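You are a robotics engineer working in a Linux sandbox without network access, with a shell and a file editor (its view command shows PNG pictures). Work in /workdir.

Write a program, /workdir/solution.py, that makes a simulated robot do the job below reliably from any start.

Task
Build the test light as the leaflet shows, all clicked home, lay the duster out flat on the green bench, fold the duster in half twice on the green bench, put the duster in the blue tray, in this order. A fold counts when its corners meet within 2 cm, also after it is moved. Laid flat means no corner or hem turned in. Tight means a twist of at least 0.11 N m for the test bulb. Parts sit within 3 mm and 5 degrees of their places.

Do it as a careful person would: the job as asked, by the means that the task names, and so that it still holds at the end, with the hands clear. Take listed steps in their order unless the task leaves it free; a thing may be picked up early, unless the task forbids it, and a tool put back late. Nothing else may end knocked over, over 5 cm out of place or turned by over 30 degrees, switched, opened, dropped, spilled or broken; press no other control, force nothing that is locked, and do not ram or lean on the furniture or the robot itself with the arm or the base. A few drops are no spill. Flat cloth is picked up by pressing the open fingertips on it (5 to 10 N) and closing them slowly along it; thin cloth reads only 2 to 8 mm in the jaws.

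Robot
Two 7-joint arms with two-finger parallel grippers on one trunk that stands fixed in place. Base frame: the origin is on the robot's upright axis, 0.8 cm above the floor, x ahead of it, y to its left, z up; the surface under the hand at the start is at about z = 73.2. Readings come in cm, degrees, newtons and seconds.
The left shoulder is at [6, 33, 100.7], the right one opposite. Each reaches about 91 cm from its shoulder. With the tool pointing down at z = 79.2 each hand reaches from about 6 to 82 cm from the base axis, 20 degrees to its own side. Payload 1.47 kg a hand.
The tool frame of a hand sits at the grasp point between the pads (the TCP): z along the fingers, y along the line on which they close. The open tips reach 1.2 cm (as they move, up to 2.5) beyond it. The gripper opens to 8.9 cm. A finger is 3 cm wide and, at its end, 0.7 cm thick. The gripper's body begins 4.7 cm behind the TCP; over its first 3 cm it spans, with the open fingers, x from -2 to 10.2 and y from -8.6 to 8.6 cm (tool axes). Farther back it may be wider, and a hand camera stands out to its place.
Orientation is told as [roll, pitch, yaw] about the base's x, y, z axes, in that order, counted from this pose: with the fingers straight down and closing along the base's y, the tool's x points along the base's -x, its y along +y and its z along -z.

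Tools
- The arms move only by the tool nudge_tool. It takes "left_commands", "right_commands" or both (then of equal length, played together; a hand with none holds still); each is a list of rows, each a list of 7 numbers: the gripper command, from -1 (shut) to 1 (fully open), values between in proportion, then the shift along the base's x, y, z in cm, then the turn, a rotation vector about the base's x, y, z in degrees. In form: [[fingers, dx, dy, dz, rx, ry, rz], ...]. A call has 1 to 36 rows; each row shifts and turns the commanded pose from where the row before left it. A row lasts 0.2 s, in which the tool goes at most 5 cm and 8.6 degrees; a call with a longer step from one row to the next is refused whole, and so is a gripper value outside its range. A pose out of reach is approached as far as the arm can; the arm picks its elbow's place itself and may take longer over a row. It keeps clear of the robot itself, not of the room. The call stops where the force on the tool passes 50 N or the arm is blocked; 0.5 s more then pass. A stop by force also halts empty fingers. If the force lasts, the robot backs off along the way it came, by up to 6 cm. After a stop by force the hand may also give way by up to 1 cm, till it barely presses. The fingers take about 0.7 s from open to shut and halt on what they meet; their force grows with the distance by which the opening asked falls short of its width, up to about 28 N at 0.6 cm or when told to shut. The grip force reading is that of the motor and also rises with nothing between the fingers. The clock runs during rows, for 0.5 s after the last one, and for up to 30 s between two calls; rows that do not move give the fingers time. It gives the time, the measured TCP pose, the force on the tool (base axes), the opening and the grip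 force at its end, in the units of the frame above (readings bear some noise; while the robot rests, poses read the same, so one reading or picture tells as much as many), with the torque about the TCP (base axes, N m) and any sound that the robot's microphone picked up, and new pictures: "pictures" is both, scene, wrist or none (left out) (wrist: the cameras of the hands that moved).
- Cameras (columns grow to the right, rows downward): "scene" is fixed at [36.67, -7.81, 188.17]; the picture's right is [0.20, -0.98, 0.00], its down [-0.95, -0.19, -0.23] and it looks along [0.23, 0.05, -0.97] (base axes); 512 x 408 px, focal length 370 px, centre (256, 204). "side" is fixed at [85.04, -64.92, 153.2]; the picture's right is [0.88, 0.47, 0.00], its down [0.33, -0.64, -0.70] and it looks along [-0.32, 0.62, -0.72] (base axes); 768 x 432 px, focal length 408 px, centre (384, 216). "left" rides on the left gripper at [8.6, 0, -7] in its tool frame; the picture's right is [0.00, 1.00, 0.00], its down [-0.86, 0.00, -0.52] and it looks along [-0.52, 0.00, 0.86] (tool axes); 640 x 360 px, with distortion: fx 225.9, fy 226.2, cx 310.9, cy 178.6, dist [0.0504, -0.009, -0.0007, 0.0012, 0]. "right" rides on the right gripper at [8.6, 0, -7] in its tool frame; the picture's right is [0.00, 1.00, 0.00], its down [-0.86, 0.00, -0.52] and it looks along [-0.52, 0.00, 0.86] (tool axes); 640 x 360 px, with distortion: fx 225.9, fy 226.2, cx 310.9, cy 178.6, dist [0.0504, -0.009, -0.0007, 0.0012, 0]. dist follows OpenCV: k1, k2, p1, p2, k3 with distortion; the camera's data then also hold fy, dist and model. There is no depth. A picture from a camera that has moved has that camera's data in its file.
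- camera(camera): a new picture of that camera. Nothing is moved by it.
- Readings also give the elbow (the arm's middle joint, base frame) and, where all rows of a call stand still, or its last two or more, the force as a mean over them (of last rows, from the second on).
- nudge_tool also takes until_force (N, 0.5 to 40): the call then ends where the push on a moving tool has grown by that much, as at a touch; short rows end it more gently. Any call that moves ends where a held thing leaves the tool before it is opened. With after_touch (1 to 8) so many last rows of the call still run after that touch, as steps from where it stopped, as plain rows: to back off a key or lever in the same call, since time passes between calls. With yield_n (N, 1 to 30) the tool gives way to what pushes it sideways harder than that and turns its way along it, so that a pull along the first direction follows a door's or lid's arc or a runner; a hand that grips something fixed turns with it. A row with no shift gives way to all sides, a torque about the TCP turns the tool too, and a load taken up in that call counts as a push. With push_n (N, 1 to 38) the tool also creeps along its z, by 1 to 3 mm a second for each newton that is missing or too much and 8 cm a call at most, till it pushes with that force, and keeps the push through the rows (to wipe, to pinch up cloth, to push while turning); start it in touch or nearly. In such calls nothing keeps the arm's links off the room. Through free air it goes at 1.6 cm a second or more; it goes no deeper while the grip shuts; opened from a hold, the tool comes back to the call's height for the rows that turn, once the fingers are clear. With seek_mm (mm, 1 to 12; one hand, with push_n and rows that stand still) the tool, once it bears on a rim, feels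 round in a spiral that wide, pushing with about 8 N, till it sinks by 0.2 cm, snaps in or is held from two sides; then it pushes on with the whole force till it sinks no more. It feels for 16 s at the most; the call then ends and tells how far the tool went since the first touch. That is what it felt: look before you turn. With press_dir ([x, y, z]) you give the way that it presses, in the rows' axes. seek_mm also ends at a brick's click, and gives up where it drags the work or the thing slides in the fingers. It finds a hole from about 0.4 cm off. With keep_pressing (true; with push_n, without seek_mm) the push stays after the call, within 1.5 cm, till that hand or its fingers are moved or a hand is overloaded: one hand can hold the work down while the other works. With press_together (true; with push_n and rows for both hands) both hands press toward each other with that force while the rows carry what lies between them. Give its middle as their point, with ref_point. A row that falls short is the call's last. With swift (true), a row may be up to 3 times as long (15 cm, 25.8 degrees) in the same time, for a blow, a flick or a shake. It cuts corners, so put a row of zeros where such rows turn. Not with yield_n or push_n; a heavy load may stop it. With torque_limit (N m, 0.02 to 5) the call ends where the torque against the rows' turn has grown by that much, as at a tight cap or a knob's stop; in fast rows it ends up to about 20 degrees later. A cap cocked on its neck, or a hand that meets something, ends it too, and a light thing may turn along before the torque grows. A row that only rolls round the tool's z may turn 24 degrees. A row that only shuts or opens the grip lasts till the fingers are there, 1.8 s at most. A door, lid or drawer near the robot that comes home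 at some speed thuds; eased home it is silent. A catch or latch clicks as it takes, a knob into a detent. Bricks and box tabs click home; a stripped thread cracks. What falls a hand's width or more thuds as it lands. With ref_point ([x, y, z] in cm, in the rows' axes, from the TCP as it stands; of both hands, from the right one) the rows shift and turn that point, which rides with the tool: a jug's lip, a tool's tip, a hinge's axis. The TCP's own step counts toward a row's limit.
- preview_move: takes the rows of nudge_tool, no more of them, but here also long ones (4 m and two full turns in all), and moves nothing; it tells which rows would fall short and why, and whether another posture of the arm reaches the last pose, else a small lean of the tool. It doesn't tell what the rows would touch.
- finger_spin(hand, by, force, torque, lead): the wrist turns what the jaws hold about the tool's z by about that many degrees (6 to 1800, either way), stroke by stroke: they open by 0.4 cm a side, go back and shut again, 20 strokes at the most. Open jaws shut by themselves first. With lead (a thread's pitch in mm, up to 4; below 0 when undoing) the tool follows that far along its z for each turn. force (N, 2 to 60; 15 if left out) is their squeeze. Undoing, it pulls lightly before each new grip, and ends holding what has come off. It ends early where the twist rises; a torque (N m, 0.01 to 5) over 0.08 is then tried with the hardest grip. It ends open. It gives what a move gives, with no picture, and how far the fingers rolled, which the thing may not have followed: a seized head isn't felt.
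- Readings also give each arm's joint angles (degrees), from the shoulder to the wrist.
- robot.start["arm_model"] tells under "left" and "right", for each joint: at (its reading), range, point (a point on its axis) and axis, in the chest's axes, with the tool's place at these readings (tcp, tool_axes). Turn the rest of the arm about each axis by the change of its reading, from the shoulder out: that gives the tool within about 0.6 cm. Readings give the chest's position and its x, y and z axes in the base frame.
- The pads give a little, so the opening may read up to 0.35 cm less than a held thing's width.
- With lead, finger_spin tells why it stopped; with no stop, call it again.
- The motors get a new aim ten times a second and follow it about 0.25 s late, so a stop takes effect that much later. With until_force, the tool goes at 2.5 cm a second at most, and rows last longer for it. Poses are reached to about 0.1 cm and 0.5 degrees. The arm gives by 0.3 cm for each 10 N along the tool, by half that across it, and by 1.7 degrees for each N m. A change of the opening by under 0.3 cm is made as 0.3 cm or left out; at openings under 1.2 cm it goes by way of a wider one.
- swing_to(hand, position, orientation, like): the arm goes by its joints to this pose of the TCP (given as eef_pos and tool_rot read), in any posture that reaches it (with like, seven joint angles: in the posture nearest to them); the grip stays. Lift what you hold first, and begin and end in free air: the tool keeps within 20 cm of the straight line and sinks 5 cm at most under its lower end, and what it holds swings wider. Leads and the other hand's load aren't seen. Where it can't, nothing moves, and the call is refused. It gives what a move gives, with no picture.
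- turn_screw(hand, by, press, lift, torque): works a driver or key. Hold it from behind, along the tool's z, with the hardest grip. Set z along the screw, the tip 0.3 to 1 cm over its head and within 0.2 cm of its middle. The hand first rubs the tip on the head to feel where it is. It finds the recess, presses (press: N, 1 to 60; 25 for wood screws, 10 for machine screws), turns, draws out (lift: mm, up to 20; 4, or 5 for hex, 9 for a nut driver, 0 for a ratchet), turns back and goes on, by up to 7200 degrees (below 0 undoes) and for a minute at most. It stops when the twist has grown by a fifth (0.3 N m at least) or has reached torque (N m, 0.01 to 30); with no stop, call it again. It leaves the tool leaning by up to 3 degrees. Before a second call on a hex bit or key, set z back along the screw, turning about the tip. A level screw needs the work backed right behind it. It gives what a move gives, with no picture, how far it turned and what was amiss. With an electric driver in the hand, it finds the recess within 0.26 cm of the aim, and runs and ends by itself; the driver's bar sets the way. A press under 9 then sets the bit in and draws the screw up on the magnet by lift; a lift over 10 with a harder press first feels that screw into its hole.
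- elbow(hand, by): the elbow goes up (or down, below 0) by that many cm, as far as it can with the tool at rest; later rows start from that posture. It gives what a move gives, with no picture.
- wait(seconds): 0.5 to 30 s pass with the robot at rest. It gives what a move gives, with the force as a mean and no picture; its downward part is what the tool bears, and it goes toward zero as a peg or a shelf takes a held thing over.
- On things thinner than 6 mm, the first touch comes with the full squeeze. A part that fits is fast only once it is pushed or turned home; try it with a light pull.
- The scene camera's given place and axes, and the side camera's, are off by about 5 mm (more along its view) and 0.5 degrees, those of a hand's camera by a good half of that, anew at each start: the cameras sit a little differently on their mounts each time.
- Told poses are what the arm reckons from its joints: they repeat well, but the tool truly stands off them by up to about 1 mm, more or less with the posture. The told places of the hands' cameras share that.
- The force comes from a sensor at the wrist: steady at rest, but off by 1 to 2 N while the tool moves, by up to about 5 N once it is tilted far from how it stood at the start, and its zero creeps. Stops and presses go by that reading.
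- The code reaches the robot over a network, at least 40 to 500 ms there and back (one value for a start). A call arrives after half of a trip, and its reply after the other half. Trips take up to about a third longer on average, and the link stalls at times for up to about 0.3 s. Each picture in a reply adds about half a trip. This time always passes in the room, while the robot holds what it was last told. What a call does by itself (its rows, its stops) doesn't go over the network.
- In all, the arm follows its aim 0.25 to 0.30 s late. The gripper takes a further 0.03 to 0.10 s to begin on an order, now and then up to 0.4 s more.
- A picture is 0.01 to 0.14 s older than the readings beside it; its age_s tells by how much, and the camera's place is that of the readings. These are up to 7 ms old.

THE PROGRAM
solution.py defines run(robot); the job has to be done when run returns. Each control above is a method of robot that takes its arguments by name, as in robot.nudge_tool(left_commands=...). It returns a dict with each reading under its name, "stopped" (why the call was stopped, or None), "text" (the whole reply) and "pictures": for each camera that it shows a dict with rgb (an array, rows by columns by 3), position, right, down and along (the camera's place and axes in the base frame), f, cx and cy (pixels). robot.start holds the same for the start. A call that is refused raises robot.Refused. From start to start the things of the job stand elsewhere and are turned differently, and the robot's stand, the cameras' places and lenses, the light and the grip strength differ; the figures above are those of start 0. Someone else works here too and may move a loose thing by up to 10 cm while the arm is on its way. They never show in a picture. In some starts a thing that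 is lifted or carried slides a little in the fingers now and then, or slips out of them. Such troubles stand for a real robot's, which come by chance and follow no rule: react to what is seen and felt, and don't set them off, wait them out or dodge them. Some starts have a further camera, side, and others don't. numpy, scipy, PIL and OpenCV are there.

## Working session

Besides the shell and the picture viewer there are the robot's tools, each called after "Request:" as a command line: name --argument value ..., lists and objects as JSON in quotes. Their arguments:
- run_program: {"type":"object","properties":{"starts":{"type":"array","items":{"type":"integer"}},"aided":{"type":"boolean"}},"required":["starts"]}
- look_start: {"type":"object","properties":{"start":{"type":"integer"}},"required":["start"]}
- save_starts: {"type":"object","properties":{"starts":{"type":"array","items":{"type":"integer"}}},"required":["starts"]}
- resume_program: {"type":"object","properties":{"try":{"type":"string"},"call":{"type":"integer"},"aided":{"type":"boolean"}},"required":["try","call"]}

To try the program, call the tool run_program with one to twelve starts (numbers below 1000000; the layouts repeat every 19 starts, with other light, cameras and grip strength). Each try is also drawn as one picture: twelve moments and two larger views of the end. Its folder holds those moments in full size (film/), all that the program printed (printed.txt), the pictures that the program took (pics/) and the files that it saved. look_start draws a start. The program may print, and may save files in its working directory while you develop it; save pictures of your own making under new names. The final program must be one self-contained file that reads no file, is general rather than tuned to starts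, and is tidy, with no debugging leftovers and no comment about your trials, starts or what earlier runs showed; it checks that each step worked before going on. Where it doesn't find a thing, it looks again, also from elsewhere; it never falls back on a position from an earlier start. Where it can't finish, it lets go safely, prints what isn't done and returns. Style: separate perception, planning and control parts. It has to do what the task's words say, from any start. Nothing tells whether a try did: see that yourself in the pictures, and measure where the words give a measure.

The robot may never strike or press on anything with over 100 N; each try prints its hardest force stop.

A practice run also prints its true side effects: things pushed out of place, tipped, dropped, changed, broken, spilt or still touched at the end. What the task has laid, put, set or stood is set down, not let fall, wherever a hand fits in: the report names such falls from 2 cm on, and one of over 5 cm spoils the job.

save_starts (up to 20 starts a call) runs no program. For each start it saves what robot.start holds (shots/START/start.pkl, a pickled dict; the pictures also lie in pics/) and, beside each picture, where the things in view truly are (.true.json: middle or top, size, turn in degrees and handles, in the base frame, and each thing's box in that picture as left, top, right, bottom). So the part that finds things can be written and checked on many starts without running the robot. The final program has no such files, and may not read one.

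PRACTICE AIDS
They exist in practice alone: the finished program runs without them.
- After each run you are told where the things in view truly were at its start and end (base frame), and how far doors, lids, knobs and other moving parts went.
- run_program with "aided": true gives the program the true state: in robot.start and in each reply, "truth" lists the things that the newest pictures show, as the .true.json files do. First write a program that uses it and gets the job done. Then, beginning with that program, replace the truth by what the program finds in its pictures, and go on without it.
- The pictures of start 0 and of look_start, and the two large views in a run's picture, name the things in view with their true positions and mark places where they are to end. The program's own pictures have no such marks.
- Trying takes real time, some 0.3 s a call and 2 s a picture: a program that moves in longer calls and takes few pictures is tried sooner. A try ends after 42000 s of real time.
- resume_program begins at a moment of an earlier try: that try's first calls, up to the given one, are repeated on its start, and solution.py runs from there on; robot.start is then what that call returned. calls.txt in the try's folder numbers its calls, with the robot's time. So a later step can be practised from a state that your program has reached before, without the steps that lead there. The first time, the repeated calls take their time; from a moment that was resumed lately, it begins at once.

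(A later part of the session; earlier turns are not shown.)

View /workdir/m.png

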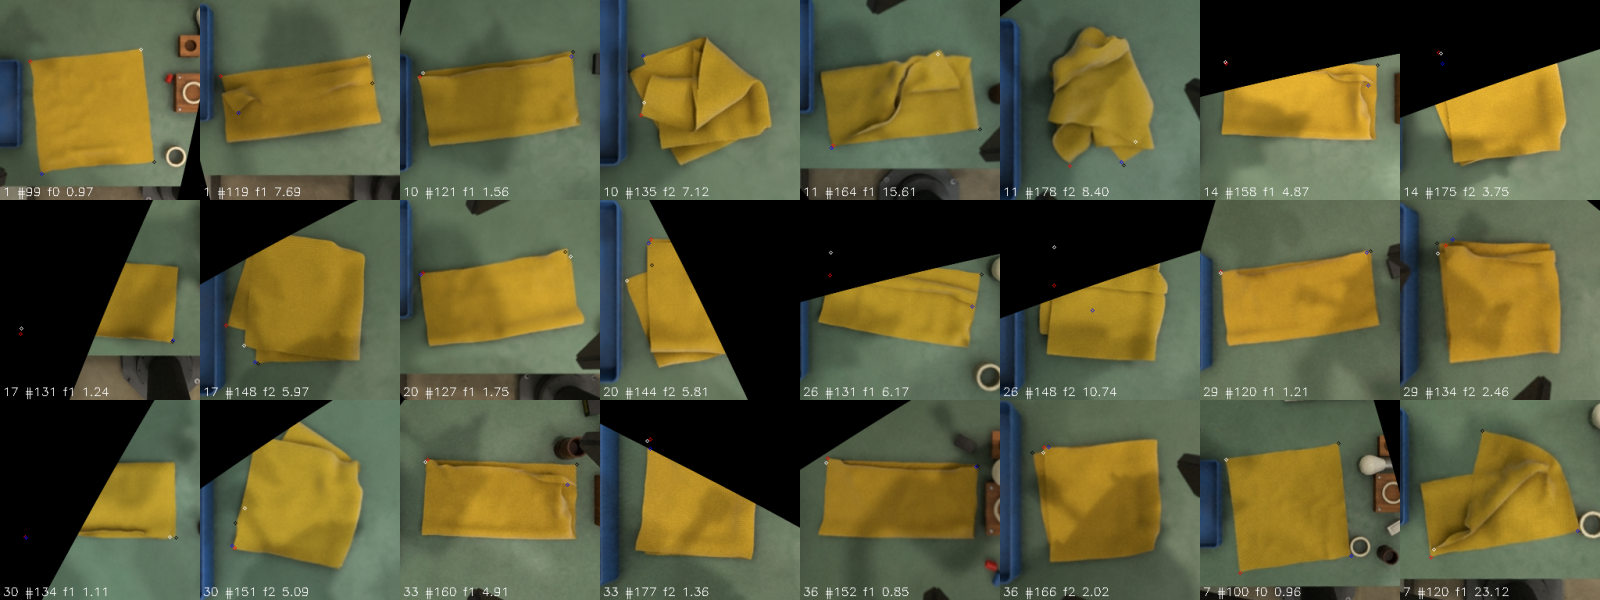

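```bash
cd /workdir && cat > dev/f1tab.py <<'E'
import glob,re,sys,numpy as np
np.set_printoptions(precision=1,suppress=True,linewidth=200)
for pat in sys.argv[1:]:
  for d in sorted(glob.glob('/workdir/runs/%s*'%pat)):
    L=open(d+'/log.txt').read().split('\n'); pin=''
    for l in L:
        if 'pinch[' in l and ',' in l.split('#')[0]:
            pin+=l.split('pinch')[1].split('#')[0]; v=np.array(re.findall(r'-?\d+\.\d',l.split(' al ')[1]),float).reshape(3,4); tops=np.sort(np.argsort(v[0])[:2])
        if ' look ' in l and ' f1 ' in l and pin:
            v=np.array(re.findall(r'-?\d+\.\d',l.split('[[')[1]),float).reshape(2,4); o=[]
            for t in tops:
                b=[i for i in ((t+1)%4,(t-1)%4) if i not in tops][0]; o.append('c%d short %4.1f in %4.1f'%(t,v[0,t]-v[0,b],abs(v[1,b])-abs(v[1,t])))
            print(d[14:].replace('_start',':'),*o,l.split(' f1 ')[1][:4],pin); pin=''
E
python dev/f1tab.py 073 074; grep -n -A22 "def plan_first_fold" /tmp/src_074/55_fold.py | head -12; grep -A10 "team = self.pinch(duster, lay, 6" /tmp/src_074/80_duster.py; grep HEM_ /tmp/src_074/10*; cat src/40_arm.py | sed -n 6,62p
```

```text
074:1 c1 short  0.2 in  0.4 c2 short -1.3 in  1.3 1.84 [0.36, 0.36] 
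074:10 c0 short  0.0 in  0.0 c1 short  0.3 in  0.1 0.36 [0.2, 0.23] 
074:11 c0 short -0.3 in  0.2 c3 short  1.5 in  0.8 1.85 [0.22, 0.22] 
074:14 c0 short  0.8 in  0.2 c1 short  0.2 in  0.9 0.95 [0.24, 0.24] 
074:17 c0 short -0.5 in -0.3 c1 short  0.5 in  0.3 0.59 [0.2, 0.32] 
074:26 c0 short -0.1 in  0.0 c1 short  0.5 in  0.8 0.93 [0.24, 0.24] 
074:29 c0 short -1.2 in  0.6 c1 short  1.5 in -0.1 1.51 [0.25, 0.29] 
074:30 c0 short  1.5 in  0.9 c3 short -1.1 in  0.4 1.71 [0.21, 0.24] 
074:33 c0 short  0.1 in -0.1 c1 short  0.5 in  0.9 1.62 [0.23, 0.27] 
074:35 c0 short -0.4 in  0.6 c1 short  2.2 in  0.1 2.16 [0.23, 0.21] 
074:36 c0 short  0.8 in  0.4 c1 short  0.6 in  1.1 1.32 [0.17, 0.27] 
88:def plan_first_fold(scene, space, hands, corners):
89-    """Both hands lift the duster by its near or far hem, lay its lower half down and bring the hem back over that."""
90-    hang = DUSTER_SIDE - 2.9
91-    way = [(0, hang + 2.8, 0), (0, hang + 1.5, 0), (4, hang - 0.8, 0), (8, hang - 3.7, 0), (15.5, hang - 12.5, 0),
92-           (11.5, 8.5, 0), (7, 5, 0), (3, 2.2, 0), (3.4, 0.6, 0)]
93-    return easiest(plan_lay(scene, space, hands, held + 1.3 * unit(free - held), (0.1, 0.9), unit((free - held).sum(0)), 3.2, way,
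94-                            (4, 1, 7, -2, 10, 13)) for held, free in (corners, corners[::-1]))
95-
96-
97-def folding_place(scene, hands):
98-    """Where between the board and the tray the open duster is easiest to fold."""
99-    space, square = scene.space(), np.array([[(-1, 1), (-1, -1)], [(1, 1), (1, -1)]]) * DUSTER_SIDE / 2
        team = self.pinch(duster, lay, 6, (0.1, 1.2))
        self.draw_along(team, lay.stations[1:7])
        first, last = (lay.stations[[0, -1]] @ [0, 0, tip_reach(0), 1])[..., :2]
        held = duster.corners()[int(lay.along[0] < 0)] + last - first - 0.8 * lay.along
        hem = self.find_hem(team, held, lay.along)
        *over, down = pose_of(at_height(hem - held, 0)) @ lay.stations[7:]
        team.move(*over, down, step=2)
        self.folds, self.last_seen = [lay.along], hem.mean(0) + lay.along * DUSTER_SIDE / 4
        team.fingers(1.3, 2.5, 4, 5)
        team.move(raised(down, 3), opening=5, step=1.5)
        team.move(down, opening=1.3, step=1)
class Arm:
    """Kinematics of one arm in the base frame, for many postures at once."""

    def __init__(self, start, side):
        model, chest = start["arm_model"][side], np.array(start["chest position"])
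        self.zero = np.array(model["at"])
        self.low, self.high = np.array(model["range"]).T
        self.points, self.axes = np.array(model["point"]) + chest, unit(model["axis"])
        self.tool = pose_of(np.array(model["tcp"]) + chest, turn(turn_vector(np.array(model["tool_axes"]).T)))
        self.shoulder = self.points[0]

    def chain(self, joints):
        """Tool poses, joint places and joint axes for postures of shape (n, 7)."""
        motion = np.broadcast_to(np.eye(4), (len(joints), 4, 4))
        places, axes = [], []
        for point, axis, angle in zip(self.points, self.axes, (joints - self.zero).T):
            places.append(motion[:, :3, :3] @ point + motion[:, :3, 3])
            axes.append(motion[:, :3, :3] @ axis)
            rotation = turn(angle[:, None] * axis)
            motion = motion @ pose_of(point - rotation @ point, rotation)
        return motion @ self.tool, np.stack(places, 1), np.stack(axes, 1)

    def refine(self, joints, poses, rounds, ease=np.ones(7)):
        """Moves the postures toward the tool poses, and tells which get there with room to spare."""
        for _ in range(rounds):
            tool, places, axes = self.chain(joints)
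            twist = np.radians(turn_vector(poses[:, :3, :3] @ np.swapaxes(tool[:, :3, :3], 1, 2)))
            error = np.concatenate([(poses[:, :3, 3] - tool[:, :3, 3]) / 30, twist], 1)
            rates = np.concatenate([np.cross(axes, tool[:, None, :3, 3] - places) / 30, axes], 2) * ease[:, None]
            normal = rates @ np.swapaxes(rates, 1, 2) + 1e-3 * np.eye(7)
            step = ease * np.degrees(np.linalg.solve(normal, rates @ error[..., None])[..., 0])
            joints = joints + step * np.minimum(1, 20 / (np.abs(step).max(1, keepdims=True) + 1e-9))
        inside = np.all((joints > self.low + 3) & (joints < self.high - 3), 1)
        return joints, inside & (length(error) < 2e-3) & (joints[:, 3] > 24) & (joints[:, 3] < 168)

    def solve(self, poses):
        """Elbow-up postures for tool poses (n, 4, 4), and which of them are reached."""
        joints = np.tile([0.0, 15, 0, 105, 0, 60, 0], (len(poses), 1))
        wrist = poses[:, :3, 3] - 24 * poses[:, :3, 2]
        joints[:, 0] = bearing(wrist - self.shoulder) * np.sign(self.axes[0, 2])
        tool, _, axes = self.chain(joints)
        roll = np.swapaxes(tool[:, :3, :3], 1, 2) @ poses[:, :3, :3]
        sense = np.sign(np.sum(axes[:, 6] * tool[:, :3, 2], 1))
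        joints[:, 6] = sense * np.degrees(np.arctan2(roll[:, 1, 0] - roll[:, 0, 1], roll[:, 0, 0] + roll[:, 1, 1]))
        return self.refine(joints, poses, 16, np.array([1, 1, 0.5, 1, 1, 1, 1]))

    def follow(self, joints, poses):
        """The postures that the arm passes from `joints` along the poses, or None if it can't follow them."""
        postures = [np.array([joints], float)]
        for pose in poses:
            posture, reached = self.refine(postures[-1], pose[None], 4)
            if not reached[0]:
                return None
            postures.append(posture)
        return np.concatenate(postures)
```

```bash
cd /workdir && cat > /tmp/c.py <<'E'
import sys; sys.argv=sys.argv[:1]; exec(open('/workdir/dev/fold0.py').read())
for k in sorted(int(x) for x in os.listdir('shots')):
    C,S=setup(k); sp=S.space(); out=[]
    if k==0:
        a=C.left.arm; print(a.low,a.high,length(np.diff(a.points,axis=0)).round(1))
        for j4 in (120,140,150,166,175): J=np.array([[0,15,0,j4,0,60,0.]]); p=a.chain(J)[1][0]; print(j4,length(p[5]-p[1]).round(1),end='; ')
        print()
    for h,y in ((C.left,38),(C.left,27),(C.left,17),(C.right,15),(C.right,27)):
        s=''
        for psi in (-60,-30,0,30,60):
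            P=[tips_at([-22.3,y,z],attitude(psi+c,heading(psi)*45),2) for c in (90,-90) for z in (-2.5,3)]
            c=sp.strain(h,P).reshape(2,2).max(1).min(); s+='.' if c>9 else '%d'%c
        out.append(s)
    print('%4d'%k,C.left.shoulder[:2].round().astype(int),apply(inverse(C.left.frame),[0,0,0])[:2].round().astype(int),*out)
E
python /tmp/c.py
```

```text
[-175. -116. -175.   -3. -175.  -95. -175.] [175. 118. 175. 181. 175. 178. 175.] [ 0.  29.3  5.2 35.1  0.  12.3]
120 43.1; 140 34.2; 150 29.3; 166 21.2; 175 16.5; 
   0 [-55  37] [-59   4] 0...0 1..10 0.000 00000 .0000
   1 [-41  14] [-49 -18] 00... 0.... ..... ..000 ...10
   2 [-46  33] [-51   0] 1.... ....1 ...10 00000 .0000
   3 [-69  33] [-71   0] 00100 00000 00000 10000 ..000
   4 [-49  45] [-53  12] ....1 ...00 11000 0000. 00000
   5 [-42  38] [-46   5] ..... ....1 ...00 00000 .0000
   6 [-46  45] [-54  13] ....1 ...10 21000 00001 00000
   7 [-37  51] [-49  20] ....0 ...00 .1000 00001 00000
   8 [-46  40] [-54   7] ..... ....0 ..100 00000 .0000
   9 [-57  25] [-55  -8] 00120 01.10 01110 .0000 ..000
  10 [-55  35] [-56   2] 0...1 1..10 1.100 00000 .0000
  11 [-53  39] [-53   5] 1...1 ...10 1.100 00001 10000
  12 [-38  51] [-50  20] ....0 ...00 .1000 00000 00000
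  13 [-49  36] [-58   4] ..... ....0 ...00 00000 .0000
  14 [-52  52] [-56  18] ...10 11000 00000 00011 00000
  15 [-57  33] [-59   0] 01..0 1..10 0.100 00000 .0000
  16 [-39  31] [-52   0] ..... ..... ....0 00000 ..000
  17 [-54  45] [-60  12] 1...0 1.100 00000 00000 00000
  18 [-57  42] [-58   9] 0..10 0.100 01000 00001 00000
  19 [-55  37] [-59   4] 0...0 1..10 0.000 00000 .0000
  20 [-41  14] [-49 -18] 00... 0.... ..... ..000 ...10
  22 [-69  33] [-71   0] 00100 00000 00000 00000 ..000
  36 [-54  45] [-60  12] 1...0 1.100 00000 00000 00000
  38 [-55  37] [-59   4] 0...1 1..10 1.000 00000 .0000
1900 [-55  37] [-59   4] 0...0 1..10 0.000 00000 .0000
1903 [-69  33] [-71   0] 00100 00000 00000 10000 ..000
1917 [-54  45] [-60  12] ....0 1.100 00000 00000 00000
```

```bash
cd /workdir
cat > dev/edge.py <<'E'
def tl(f,tag):
    C=corners(f.hand.frame); log(' ',tag,'#%d'%_N[0],'x',*C[:,0].round(1),'y',*C[:,1].round(1),'z',*C[:,2].round(1),[h.opening for h in f.cell.hands])
def drag(f,p,shift,az=0,w=7,yaw=0):
    h=f.hand; P=tips_at(at_height(p,.6),attitude(az),w); h.travel(f.scene.space(),raised(P,6),w); h.move(P,step=2.5); n=int(max(length(shift)/2,abs(yaw)/8))+1
    Team(h).play([[h.row(np.eye(4),np.eye(4))]]*3+[[h.row(np.eye(4),pose_of(at_height(shift,0)/n,turn(UP*yaw/n)))]]*n,push=4); h.move(raised(h.pose,8),step=3); f.last_seen=f.last_seen+shift
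def sshot(f,tag,c,cams=('side','scene')):
    L=f.cell.link; F=f.hand.frame; ims=[]
    for cam in cams:
        p=L.call('camera',camera=cam)['pictures'][cam]; v=View(p,inverse(F)@View.told_pose(p)); n=int(34*v.focal[0]/length(v.eye-c))
        ims.append(cv2.resize(cv2.getRectSubPix(v.rgb[...,::-1].copy(),(n,n),tuple(v.project(np.array(c,float)))),(200,200),interpolation=cv2.INTER_AREA if n>200 else cv2.INTER_CUBIC))
    cv2.imwrite('shot%03d_%s.png'%(_N[0],tag),np.hstack(ims)); tl(f,tag)
E
cat > dev/v.py <<'E'
def exp(robot):
    f=begin(robot,'074_start10/c126'); d=f.look(); K=d.corners(); yaw=bearing(d.axes()[0]); m=K[0].mean(0)
    drag(f,m+4*d.axes()[0],np.array([-24.9-m[0],0]),yaw=-yaw); d=_l(f); K=d.corners(); tl(f,'dragged')
    h=f.cell.right; f.cell.parked=[]; S=f.scene.space(); l=f.hand
    l.travel(S,pose_of([8,42,20],attitude(25,heading(205)*12)))
    y0,y1,x=K[:,1,1].mean(),K[:,0,1].mean(),-23.5; c=[-19,y0+11,4]
    T=lambda y,z,t,w=0:tips_at([x,y,z],attitude(180,(0,t)),w)
    h.travel(S,T(y0-1,7,42,6.5),6.5); h.move(T(y0-1,0,42,6.5),T(y0+4.2,0,42,6.5),step=1.5); sshot(f,'in',c,['left'])
    h.move(T(y0+5.2,3.4,42,6.5),step=1); h.fingers(5,3.5,2,1.2,0,0,0,slide=.5*np.array([0,np.cos(.733),np.sin(.733)])); sshot(f,'grip',c,['left'])
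    h.move(T(y0+4,5,25),T(y0+8,8,5),step=1.5); sshot(f,'up',c,['left'])
    h.move(T(y0+13,9,-5),step=1.5); sshot(f,'top',c,['left'])
    h.move(T(y1-8,6.5,0),step=1.5); sshot(f,'over',c,['left'])
    h.move(T(y1-3.7,2.5,5),step=1.5); sshot(f,'end',c,['left'])
    h.fingers(1.5,3,4.5,6,6,slide=(0,.4,0)); h.move(raised(h.pose,8),step=2); sshot(f,'off',c,['left'])
    f.folds.append(np.array([0,-1.])); f.last_seen=np.array([-18,y1-7]); _l(f)
E
./build.sh dev/trace.py dev/x1.py dev/y.py dev/edge.py dev/v.py
```

```text
(no output)
```

Request:
resume_program --try "074_start10" --call 126 --aided true

```text
start 10: the program ran to its end; ended at 291 s after 17 calls; force stops 0; side effects: none; picture: runs/092_start10/film.png
truly, at the start (base frame, cm): skirt ring middle [42.9, -14.4, 73.9], turned -165.0 degrees; bulb holder middle [73.3, -5.7, 75.0], turned 55.0 degrees; test bulb middle [46.6, 0.5, 75.0], turned 160.0 degrees; switch module middle [69.5, -13.2, 74.2], turned 115.0 degrees; fuse bridge middle [62.4, 3.1, 73.7], turned 36.0 degrees; pilot neon middle [49.5, -9.0, 73.7], turned 156.0 degrees; probe terminal middle [60.5, -23.7, 73.7], turned 92.0 degrees; duster middle [54.9, 20.9, 74.7], its own corners [[49.1, 29.4, 73.1], [50.1, 19.6, 73.2], [55.7, 14.1, 75.4], [60.2, 25.5, 73.1]], 30% lying open; green bench top [65.2, -29.4, 73.0], turned -98.0 degrees; blue tray top [61.2, 45.5, 73.4], turned -98.0 degrees; solder reel middle [50.1, -39.3, 77.4], turned -98.0 degrees; folded beige shorts middle [46.5, -41.3, 75.4], turned -97.0 degrees; folded beige shorts middle [44.5, -42.5, 73.8], turned -100.0 degrees; leaflet middle [89.4, -8.0, 86.3], turned -93.0 degrees; red tape middle [42.4, -46.7, 77.2], turned -98.0 degrees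; dish middle [67.5, -47.9, 74.1], turned -98.0 degrees
truly, at the end (base frame, cm): skirt ring middle [42.9, -14.4, 73.9], turned -165.0 degrees; bulb holder middle [73.3, -5.7, 75.0], turned 55.0 degrees; test bulb middle [47.5, -0.3, 75.0], turned -90.0 degrees; switch module middle [69.5, -13.2, 74.2], turned 115.0 degrees; fuse bridge middle [63.0, 1.5, 73.7], turned 1.0 degrees; pilot neon middle [49.5, -9.0, 73.7], turned 156.0 degrees; probe terminal middle [60.5, -23.7, 73.7], turned 92.0 degrees; duster middle [41.4, 21.2, 72.9], its own corners [[38.6, 35.5, 70.7], [34.3, 8.4, 71.4], [34.4, 8.3, 71.0], [38.7, 35.4, 70.6]], 46% lying open; green bench top [65.2, -29.4, 73.0], turned -98.0 degrees; blue tray top [61.2, 45.5, 73.4], turned -98.0 degrees; red tape middle [42.4, -46.7, 77.2], turned -98.0 degrees; blue tray middle [61.2, 45.5, 74.4], turned -98.0 degrees; folded beige shorts middle [46.5, -41.3, 75.4], turned -97.0 degrees; solder reel middle [50.1, -39.3, 77.4], turned -98.0 degrees; folded beige shorts middle [44.5, -42.5, 73.8], turned -100.0 degrees; dish middle [67.5, -47.9, 74.1], turned -98.0 degrees
```

```bash
cd /workdir && ./cl.sh 092; python dev/shots.py 092
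```

```text
== 092_start10 
look 10 #3 f1 0.36 v1 1 a0.99 -7. 28.3 13.4 13.2 27.3 27.6 -6.7 -6.4 -6.7 -6.7 13.5 -13.9 -13.9 13.5
look 10 #12 f1 0.42 v2 0 a0.84 -17.5 28.2 11.2 11.4 27.2 27.4 -5.8 -6.1 -6.0 -5.7 13.5 -13.9 -14.0 13.5
 dragged #12 x -23.2 -23.6 -23.5 -23.1 y 41.7 14.3 14.2 41.6 z -2.3 -1.6 -2.0 -2.4 8.89 1.33
EXC ot
 ~~~^^^^^^^
e "solution.py" line 2264 in exp
.travelSTy0-17426.56.5; h.moveTy0-10426.5Ty0+4.20426.5step=1.5; sshotfincleft
~~~~~~~^^^^^^^^^^^^^^^^^^^^^^^^
e "solution.py" line 1449 in travel
elf.followspace space.routeself goal opening or self.opening load direct=True load
 ~~~~~~~~~~~^^^^^^^^^^^^^^^^^^^^^^^^^^^^^^^^^^^^^^^^^^^^^^^^^^^^^^^^
e "solution.py" line 879 in route
aise Mishap"there is no clear way for the hand"
path>.Mishap: there is no clear way for the hand
```

View /workdir/m.png

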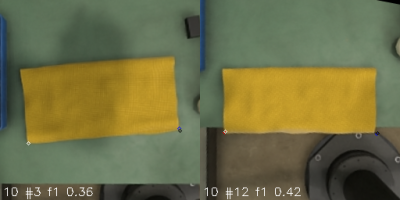

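```bash
cd /workdir; for d in runs/072_*; do grep -h -E " f1 " $d/log.txt | head -1 | cut -c10-170 | sed "s/  */ /g; s/[][,'()]//g"; done; ./cl.sh 075_start1 'pinch|down|laid| f1 ' | grep -E "==|pinch.* .* #|laid|down| f1" | head -12; python dev/last2.py 074 3; ls runs/074_start10/ runs/075_start10 | tr '\n' ' '
```

```text
 1 #247 f1 2.00 v39 1 a0.91 -7.4 25.6 11.9 13.  26.9 27.1 -5.5 -13.2 -4.5 12.4 -5.6 14.1 -5.2 -13.1
 10 #133 f1 2.22 v27 1 a0.97 -6.7 27.6 13.2 11.9 27.8 27.6 -5.8 -14.6 -6.7 13.1 -4.7 14.0 -5.4 -13.3
 11 #130 f1 2.61 v28 1 a0.98 -8.1 30.3 13.6 13.2 27.7 27.2 -6.0 -13.9 -6.9 13.1 -4.7 14.6 -5.8 -13.0
 12 #157 f1 2.05 v32 1 a0.97 -2.8 24.8 13.7 12.  28.1 27.2 -5.5 13.9 -5.9 -13.5 -5.7 -14.9 -7.1 12.6
 14 #152 f1 1.52 v33 0 a0.90 -9. 24.3 11.4 11.6 28.3 27.6 -5.5 14.5 -6.1 -12.9 -5.7 -14.1 -4.8 13.2
 17 #145 f1 3.39 v30 0 a1.02 -9.6 28.2 12.8 11.6 28.2 27.7 -5.1 -15.0 -7.3 12.4 -5.2 15.0 -6.8 -12.3
 7 #147 f1 2.98 v28 1 a1.00  5.5 26.8 13.5 13.2 27. 27. -3.9 14.6 -5.1 -12.8 -6.3 -13.9 -6.7 13.5
 9 #182 f1 3.00 v36 1 a0.99 -9.1 27.7 12.5 12.  28.4 27.6 -4.9 14.7 -5.8 -12.1 -6.2 -14.4 -6.8 12.4
== 075_start1 31 50 59 83 92 96 96 #117
 pinch0.83 0.22 #125 al 22.3 -1.8 -1.9 21.8 ac 12.7 12.6 -14.8 -14.4 z -0.1 0.0 -0.1 0.1
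 laid #131 al -12.2 -1.4 -1.1 -13.1 ac 13.4 11.7 -14.3 -13.5 z 0.0 10.2 10.0 -0.1
 down #132 al -5.2 -1.8 -2.2 -5.7 ac 12.8 11.3 -14.4 -14.6 z 0.0 0.1 0.3 -0.1
look 1 #139 f1 2.06 v31 1 a0.98 -10.3 25.9 13.4 13.4 26.8 27.8 -7.0 -6.1 -6.6 -7.1 13.7 11.9 -12.9 -13.3
 down #146 al -7.9 -11.9 -12.2 -8.9 ac -6.3 -3.8 -3.9 -2.9 z 0.1 -0.1 0.0 0.3
== 075_start10 30 50 95 93 97 #101
 pinch0.23 0.2 #109 al -1.6 -2.3 22.1 22.2 ac 13.8 -13.7 -13.9 13.3 z 0.1 0.2 0.1 0.2
 laid #115 al -0.6 -0.8 -13.2 -15.6 ac 13.8 -13.6 -15.2 11.7 z 10.6 9.5 0.1 0.1
 down #116 al -2.6 1.1 -4.9 -6.2 ac 13.3 -12.9 -14.3 12.8 z 0.2 0.2 0.1 0.1
look 10 #124 f1 5.19 v29 1 a1.03 -7.2 26.9 14.1 13.4 27.1 27.6 -5.0 -2.4 -7.1 -7.0 13.6 -11.8 -13.9 13.3
 down #131 al -9.8 -2.1 -6.4 -10.1 ac -0.8 10.6 -5.8 -0.2 z 0.5 0.1 0.1 0.6
runs/074_start10/: c101.state c126.state c139.state c156.state c65.state c74.state c83.state c92.state calls.txt film film.png log.txt pics printed.txt solution.py top00.png top01.png top02.png top03.png top04.png top05.png top06.png top07.png v  runs/075_start10: c101.state c124.state c137.state c65.state c74.state c83.state c92.state calls.txt film film.png log.txt pics printed.txt solution.py top00.png top01.png top02.png top03.png top04.png top05.png top06.png v 
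```

```bash
cd /workdir && ls src dev && wc -l src/*.py && cat src/55_fold.py
```

```text
dev:
a1.py
base0.py
c1.py
cal0.py
ch.py
cl0.py
crops.py
e1.py
e2.py
e3.py
e3h.py
e4.py
e5.py
e6.py
e7.py
e8.py
ed.py
edge.py
f1tab.py
f2tab.py
fake.py
flip0.py
flip1.py
fold0.py
hooks.py
kin0.py
last2.py
lay.py
lib.py
mont.py
pic.py
pv.py
shots.py
st.py
steps.txt
t1.py
t2.py
t3.py
tops.py
trace.py
v.py
w1.py
x1.py
y.py

src:
00_head.py
10_models.py
20_view.py
24_board.py
26_parts.py
28_bench.py
30_cloth.py
40_arm.py
45_space.py
50_grasp.py
55_fold.py
60_hand.py
70_cell.py
75_build.py
80_duster.py
90_run.py
   112 src/00_head.py
   169 src/10_models.py
   118 src/20_view.py
    65 src/24_board.py
    90 src/26_parts.py
    82 src/28_bench.py
    77 src/30_cloth.py
    62 src/40_arm.py
   148 src/45_space.py
   219 src/50_grasp.py
   148 src/55_fold.py
   236 src/60_hand.py
    96 src/70_cell.py
   257 src/75_build.py
   157 src/80_duster.py
    25 src/90_run.py
  2061 total
def cloth_poses(space, hand, tips, attitudes, opening, leans=0.0, margin=0.5):
    """The easiest poses that bring the fingertips' lowest edge through the points, or None, and their cost.

    `attitudes` offers an azimuth, a lean and a cost for the whole way; `leans` adds a lean for each point.
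    Off the surface, the hand leans further where that eases its reach.
    """
    best, lowest, easings = None, np.inf, np.array([0, 8, -8, 16, -16, 26, -26, 38])
    leans = leans + easings[:, None, None] * heading(hand.outward(tips)) * (tips[:, 2:] > 1.5)
    for azimuth, lean, cost in sorted(attitudes, key=lambda offer: offer[2]):
        if cost >= lowest:
            break
        rotations = np.array([[attitude(azimuth, lean + more) for more in row] for row in leans])
        to_middle = UP * np.abs(rotations[..., 2, :1]) + at_height(lean / max(length(lean), 12), 0)
        poses = tips_at(tips + PAD_HALF_WIDTH * to_middle, rotations, opening)
        costs = space.strain(hand, poses.reshape(-1, 4, 4)).reshape(poses.shape[:2]) + np.abs(easings)[:, None] / 12
        poses = poses[np.argmin(costs, 0), np.arange(len(tips))]
        cost += costs.min(0).sum() / 2
        gap = space.clearance(poses, opening).min() if cost < lowest else 0
        if gap > margin and cost + 3 * max(1.2 - gap, 0) < lowest:
            best, lowest = poses, cost + 3 * max(1.2 - gap, 0)
    return best, lowest


def pinch_attitudes(*sides):
    """Attitudes with the camera on one of these sides and both fingertips at the same height."""
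    return [(bearing(side), side * lean, abs(lean) / 4) for side in sides for lean in (0, 7, -7, 14, -14, 21, -21, 28)]


def plan_tug(space, hand, duster, way, goal):
    """Poses that press on the duster's corner that points that way, and drag it to the goal or as near as is clear."""
    liking = duster.points @ unit(way) + 10 * duster.sharpness
    for _ in range(6):
        index = np.argmax(liking)
        start = duster.points[index] + 1.4 * duster.inward[index]
        liking[length(duster.points - start) < 2.5] = -np.inf
        outward = heading(hand.outward(start))
        attitudes = [(bearing(goal - start) + flip + angle, outward * lean, abs(angle) / 30 + abs(lean) / 8)
                     for flip in (0, 180) for angle in (0, 30, -30, 60, -60, 90) for lean in (0, 12, -12, 24, -24, 36)]
        for share in (1, 0.9, 0.8, 0.6):
            way_along = np.linspace(start, start + share * (goal - start), 6)
            tips = at_height(way_along[[0, *range(6), -1]], [7] + [PRESS_HEIGHT] * 6 + [7])
            poses, _ = cloth_poses(space, hand, tips, attitudes, TUG_OPENING, margin=0.8)
            if poses is not None:
                return poses[[0, 1, -2, -1]]
    raise Mishap("there is no room to drag it")


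@dataclass
class Lay:
    """How hands pinch up the duster and lay it down again. Each station has a pose for each hand."""

    hands: tuple
    stations: np.ndarray
    along: np.ndarray
    width: float
    cost: float
    hem: np.ndarray = None


def easiest(lays):
    return min(filter(None, lays), key=lambda lay: lay.cost, default=None)


def plan_flip(space, hands, held, free, draw):
    """Both hands nip the `held` hem and turn it over onto the `free` one, which they first draw nearer. Or None."""
    along, left = unit((free - held).sum(0)), unit(held[0] - held[1])
    lift = [(1, PRESS_HEIGHT, 0), (2, 3, 0), (7 - 0.75 * draw, 8 + 0.43 * draw, 0)]
    landing = [(-13.6, 12, 5), (-8, 7.5, 10), (-3.4, 2.5, 15), (-2, 6, 0)]
    (runs, heights, leans), hem = np.transpose(lift + landing), free - draw * along
    stations, cost = [], draw / 8
    for hand, inward, start, end in zip(hands, (-left, left), held, hem):
        tips = np.array([start] * len(lift) + [end] * len(landing)) + NIP_INSET * inward + np.outer(runs, along)
        attitudes = [(bearing(left), inward * lean, (lean - 15) / 5) for lean in (15, 22, 29)]
        poses, effort = cloth_poses(space, hand, at_height(tips, heights), attitudes, NIP_WIDTH, np.outer(leans, -along))
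        if poses is None:
            return None
        stations, cost = stations + [poses], cost + effort
    return Lay(hands, np.stack(stations, 1), along, NIP_WIDTH, cost, hem)


def plan_first_fold(scene, space, hands, corners):
    """The easiest way to turn the near or the far hem over onto the other one, or None."""
    near, far = corners
    room = near[:, 0].min() - scene.low[0]
    options = [(far, near, 0)] + [(near, far, draw) for draw in (0, 4, 8, 12, 15) if draw < room + 10]
    return easiest(plan_flip(space, hands, *option) for option in options[F1[0]:F1[1]] if room > 2)


def folding_place(scene, hands):
    """Where between the board and the tray the open duster is easiest to fold, even if it lies a little askew."""
    space, square = scene.space(), np.array([[(-1, 1), (-1, -1)], [(1, 1), (1, -1)]]) * DUSTER_SIDE / 2
    roomiest = np.array([scene.low[0] + 21, (BOARD_SIZE[1] / 2 + scene.tray[1, 3] - TRAY_SIDE / 2) / 2])
    best, lowest = roomiest, np.inf
    for offset in (0, -2, 3, -4, 6):
        place = roomiest + (offset, 0)
        if abs(offset) < lowest:
            lays = [plan_first_fold(scene, space, hands, square @ turn(UP * yaw)[:2, :2] + place) for yaw in (-8, 8)]
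            cost = abs(offset) + sum(lay.cost if lay else 30 for lay in lays)
            if cost < lowest:
                best, lowest = place, cost
    return best


def plan_carry(scene, hand, middle, pinch, along, way, yaws):
    """The easiest way to pinch up the duster and draw it over a wall of the tray, whose rim combs its hems back. Or None.

    The fingers close in the direction `along`, and the hand swivels that to one of the `yaws`.
    `way` lists a run from the tray's middle, a height and a backward lean for each station.
    """
    space, (runs, heights, leans), lays = scene.space(), np.transpose(way), []
    left = heading(bearing(along) + 90)
    for side in (left, -left):
        tips = at_height([pinch, pinch], [PRESS_HEIGHT, heights[0]])
        lift, cost = cloth_poses(space, hand, tips, pinch_attitudes(side), PLEAT_WIDTH)
        for yaw in yaws if lift is not None else ():
            swivel = wrap(yaw - bearing(along))
            lane = scene.tray[:2, 3] + (pinch - middle) @ left * heading(yaw + 90)
            held = (*azimuth_and_lean(turn(UP * swivel) @ lift[0, :3, :3]), cost + abs(swivel) / 60)
            poses, total = cloth_poses(space, hand, at_height(lane + np.outer(runs, heading(yaw)), heights), [held],
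                                       PLEAT_WIDTH, np.outer(leans, -heading(yaw)))
            if poses is not None:
                lays.append(Lay((hand,), np.concatenate([lift, poses])[:, None], heading(yaw), PLEAT_WIDTH, total))
    return easiest(lays)


def plan_second_fold(scene, hand, duster, folds):
    """One hand lifts the strip by its middle until both halves hang, and lays them down together beside the tray."""
    yaws, hang = bearing(scene.tray[:3, 0]) + np.arange(0, 360, 90), (DUSTER_SIDE - PLEAT_WIDTH) / 2
    yaw = yaws[np.argmax(heading(yaws) @ (duster.middle - scene.tray[:2, 3]))]
    to_crease, along = duster.axes(folds[0])
    along = along * np.sign(along @ heading(yaw))
    middle = duster.corners().mean((0, 1))
    way = [(5, hang + 5.2, 0), (5, hang + 2.2, 0), (9.5, hang + 1.5, 0), (13.5, hang - 0.2, 0), (17, 7.3, 8),
           (20.5, 3.5, 21), (24, 1.2, 30), (27.5, 6, 20)]
    return plan_carry(scene, hand, middle, middle - F2[0] * to_crease - F2[1] * along, along, way, [yaw])


def plan_stow(scene, hand, duster, folds):
    """One hand lifts the folded duster beside its first crease, and lays it in the tray with its hems trailing."""
    along, to_crease = (duster.axes(fold)[0] for fold in folds)
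    way = [(-13.5, 11.5, 0), (-13.5, 8, 0), (-10, 7.2, 0), (-7, 5.8, 0), (-4, 4.2, 0), (-1, 2.6, 0), (3, 1, 0)]
    return plan_carry(scene, hand, duster.middle, duster.middle + ST[0] * along - ST[1] * to_crease, along, way,
                      bearing(scene.tray[:3, 0]) + np.arange(0, 360, 90))


F1, F2, ST = [0, 9], [1.2, 0.15, 8], [2.2, 1.5, 12]
```

```bash
cd /workdir && cat src/80_duster.py
```

```text
class Folder:
    """Lays the duster out flat, folds it twice and puts it in the tray. It looks at the duster before each step."""

    TUGS = np.array([(1, 1), (-1, -1), (1, -1), (-1, 1)])

    def __init__(self, cell):
        self.cell, self.scene, self.hand = cell, cell.scene, cell.use(cell.left)
        self.folds, self.tugs = [], 0
        self.survey()
        self.place = self.last_seen = folding_place(self.scene, cell.hands)

    def survey(self):
        """Looks over the bench between the board and the wall."""
        views, wall = [], self.scene.high[1]
        for x, y in ((0, 8), (14, 27), (-10, 30), (-3, wall - 15), (8, wall - 20), (-12, wall - 20)):
            try:
                views.append(self.cell.look(self.hand, slab(24, 24, 0, 1) + (x, y, 0), 34))
                if len(views) > 3:
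                    return self.scene.update_tray(views)
            except Mishap as mishap:
                print(f"Looking for the tray: {mishap}.")
        raise Failure("the blue tray is nowhere to be seen")

    def finish(self):
        for _ in self.cell.rounds(45):
            try:
                duster = self.look()
                if not is_folded(duster, self.folds):
                    self.folds = []
                    self.spread(duster)
                elif not self.folds:
                    self.fold_first(duster)
                elif len(self.folds) == 1:
                    self.fold_second(duster)
                elif not self.is_in_tray(duster.points):
                    self.stow(duster)
                else:
                    return
            except Mishap as mishap:
                print(f"The duster: {mishap}; looking again.")
                for hand in self.cell.hands:
                    hand.let_go()
        raise Failure("the duster won't take its shape")

    def is_in_tray(self, places):
        return np.abs(apply(inverse(self.scene.tray), at_height(places, 0))).max() < TRAY_SIDE / 2

    def level(self):
        """The height of the duster's outline."""
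        return 0.15 + 0.2 * len(self.folds) + TRAY_FLOOR * self.is_in_tray(self.last_seen)

    def look(self):
        """The duster's whole outline, from above the place where it should be or else from wherever it is found."""
        hand, side = self.cell.use(self.hand), (34, 30, 19)[len(self.folds)]
        elsewhere = iter([self.place, self.scene.tray[:2, 3], (10, 10), (-10, 10), (15, 40)])
        area, views = slab(side, side, 0, 0) + at_height(self.last_seen, 0), []
        for _ in range(9):
            views.append(self.cell.look(hand, area, 5 + side))
            duster = Outline.find(views, "yellow", self.level(), (self.scene.low[0] - 4, -10), (30, self.scene.high[1]))
            if not duster:
                area = slab(side, side, 0, 0) + at_height(next(elsewhere, self.place), 0)
            elif len(duster.hidden):
                area = at_height(duster.hidden[::8, None] + 2 * self.TUGS, 0).reshape(-1, 3)
            else:
                self.last_seen = duster.middle
                return duster
        raise Failure("the duster is nowhere to be seen")

    def check_unmoved(self, hand, duster):
        hand.rest()
        if not duster.is_seen_in(hand.view(), "yellow", self.level()):
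            raise Mishap("it has moved")

    def spread(self, duster):
        """Drags the next corner out; what trails behind it is drawn flat."""
        way = self.TUGS[self.tugs % 4]
        self.tugs += 1
        self.tug(duster, way, self.place + way * (16.5, 13.5))

    def tug(self, duster, way, goal):
        hand, space = self.hand, self.scene.space()
        above, start, end, clear = plan_tug(space, hand, duster, way, np.maximum(goal, self.scene.low + 1.7))
        hand.travel(space, above, TUG_OPENING)
        hand.move(start, step=2.5)
        count = int(length((end - start)[:3, 3]) / 2) + 1
        steps = [np.zeros(3)] * 3 + [(end - start)[:3, 3] / count] * count
        Team(hand).play([[hand.row(np.eye(4), pose_of(step))] for step in steps], push=4)
        hand.move(raised(hand.pose, 2), clear, step=3)
        self.last_seen = self.place

    def fold_first(self, duster):
        """Folds the flat duster with both hands, or drags it toward its place if they can't do that where it is."""
        lay = plan_first_fold(self.scene, self.scene.space(), self.cell.hands, duster.corners())
        if not lay:
            goals = self.place + self.TUGS * DUSTER_SIDE / 2
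            lags = [goal @ way - (duster.points @ way).max() for goal, way in zip(goals, self.TUGS)]
            return self.tug(duster, self.TUGS[np.argmax(lags)], goals[np.argmax(lags)])
        team = self.pinch(duster, lay, 6, (0.1, 1.3), at_height(-lay.along / 2, 0))
        team.move(*lay.stations[1:4], step=1.8)
        *landing, clear = pose_of(at_height(self.find_hem(team, lay), 0)) @ lay.stations[4:]
        team.move(*landing, step=1.8)
        self.folds, self.last_seen = [-lay.along], lay.hem.mean(0) - lay.along * DUSTER_SIDE / 4
        team.fingers(1.3, 2.2, 3.1, 3.1, slide=at_height(0.3 * lay.along, 0))
        team.move(clear)

    def find_hem(self, team, lay):
        """How far off the plan the hem that stays on the bench lies, for each hand."""
        self.hand.rest()
        outline = Outline.find([hand.view() for hand in team.hands], "yellow", 0.15, lay.hem.min(0) - 12, lay.hem.max(0) + 12)
        corners = [outline and outline.corner_near(place, unit(place - lay.hem.mean(0)) + lay.along) for place in lay.hem]
        if any(corner is None for corner in corners):
            raise Mishap("it doesn't lie as it should")
        offsets = corners - lay.hem
        return offsets.mean(0) + np.outer((offsets - offsets.mean(0)) @ lay.along, lay.along) * (1 - 2 * NIP_INSET / DUSTER_SIDE)

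    def fold_second(self, duster):
        lay = plan_second_fold(self.scene, self.hand, duster, self.folds)
        if not lay:
            raise Failure("there is no room for the second fold")
        team = self.pinch(duster, lay, F2[2], (0.1, 0.62))
        team.move(*lay.stations[1:-1], step=2.2)
        self.folds.append(lay.along)
        self.last_seen = lay.stations[-2, 0, :2, 3] - 6 * lay.along
        team.fingers(1.3, 1.7, 2.1, 2.5, 3, slide=at_height(0.6 * lay.along, 0.35))
        team.move(lay.stations[-1], opening=3)

    def stow(self, duster):
        lay = plan_stow(self.scene, self.hand, duster, self.folds)
        if not lay:
            raise Failure("the tray is out of reach")
        team = self.pinch(duster, lay, ST[2], (0.4, 0.8))
        team.move(*lay.stations[1:], step=2.2)
        self.last_seen = self.scene.tray[:2, 3]
        team.fingers(0, 0, *np.linspace(1.3, lay.width, 6), push=6)
        team.move([raised(self.hand.pose, 6)], opening=lay.width, step=2)

    def pinch(self, duster, lay, push, thickness, slide=(0, 0, 0)):
        """Pinches up a pleat with each hand. Its thickness tells whether all layers are cleanly in the fingers."""
        space = self.scene.space()
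        for hand, pose in zip(lay.hands, lay.stations[0]):
            self.cell.parked = [other for other in self.cell.parked if other is not hand]
            hand.travel(space, raised(pose, 5), lay.width)
        self.check_unmoved(self.hand, duster)
        waiting = dict(zip(lay.hands, lay.stations[0]))
        for offset in (0, 0.3, -0.3, 0.55, -0.55):
            team = Team(*waiting)
            team.move([shifted(pose, offset * pose[:3, 1]) for pose in waiting.values()], step=2.5)
            team.fingers(lay.width, lay.width, *np.linspace(lay.width, 1.2, 7), 0, 0, slide=slide, push=push)
            waiting = {hand: pose for hand, pose in waiting.items() if not thickness[0] < hand.opening < thickness[1]}
            if not waiting:
                return Team(*lay.hands)
            team = Team(*waiting)
            team.fingers(*np.linspace(1.3, lay.width, 6), push=push)
            team.move([raised(pose, 2.5) for pose in waiting.values()], opening=lay.width)
        raise Mishap("it can't be pinched")
```

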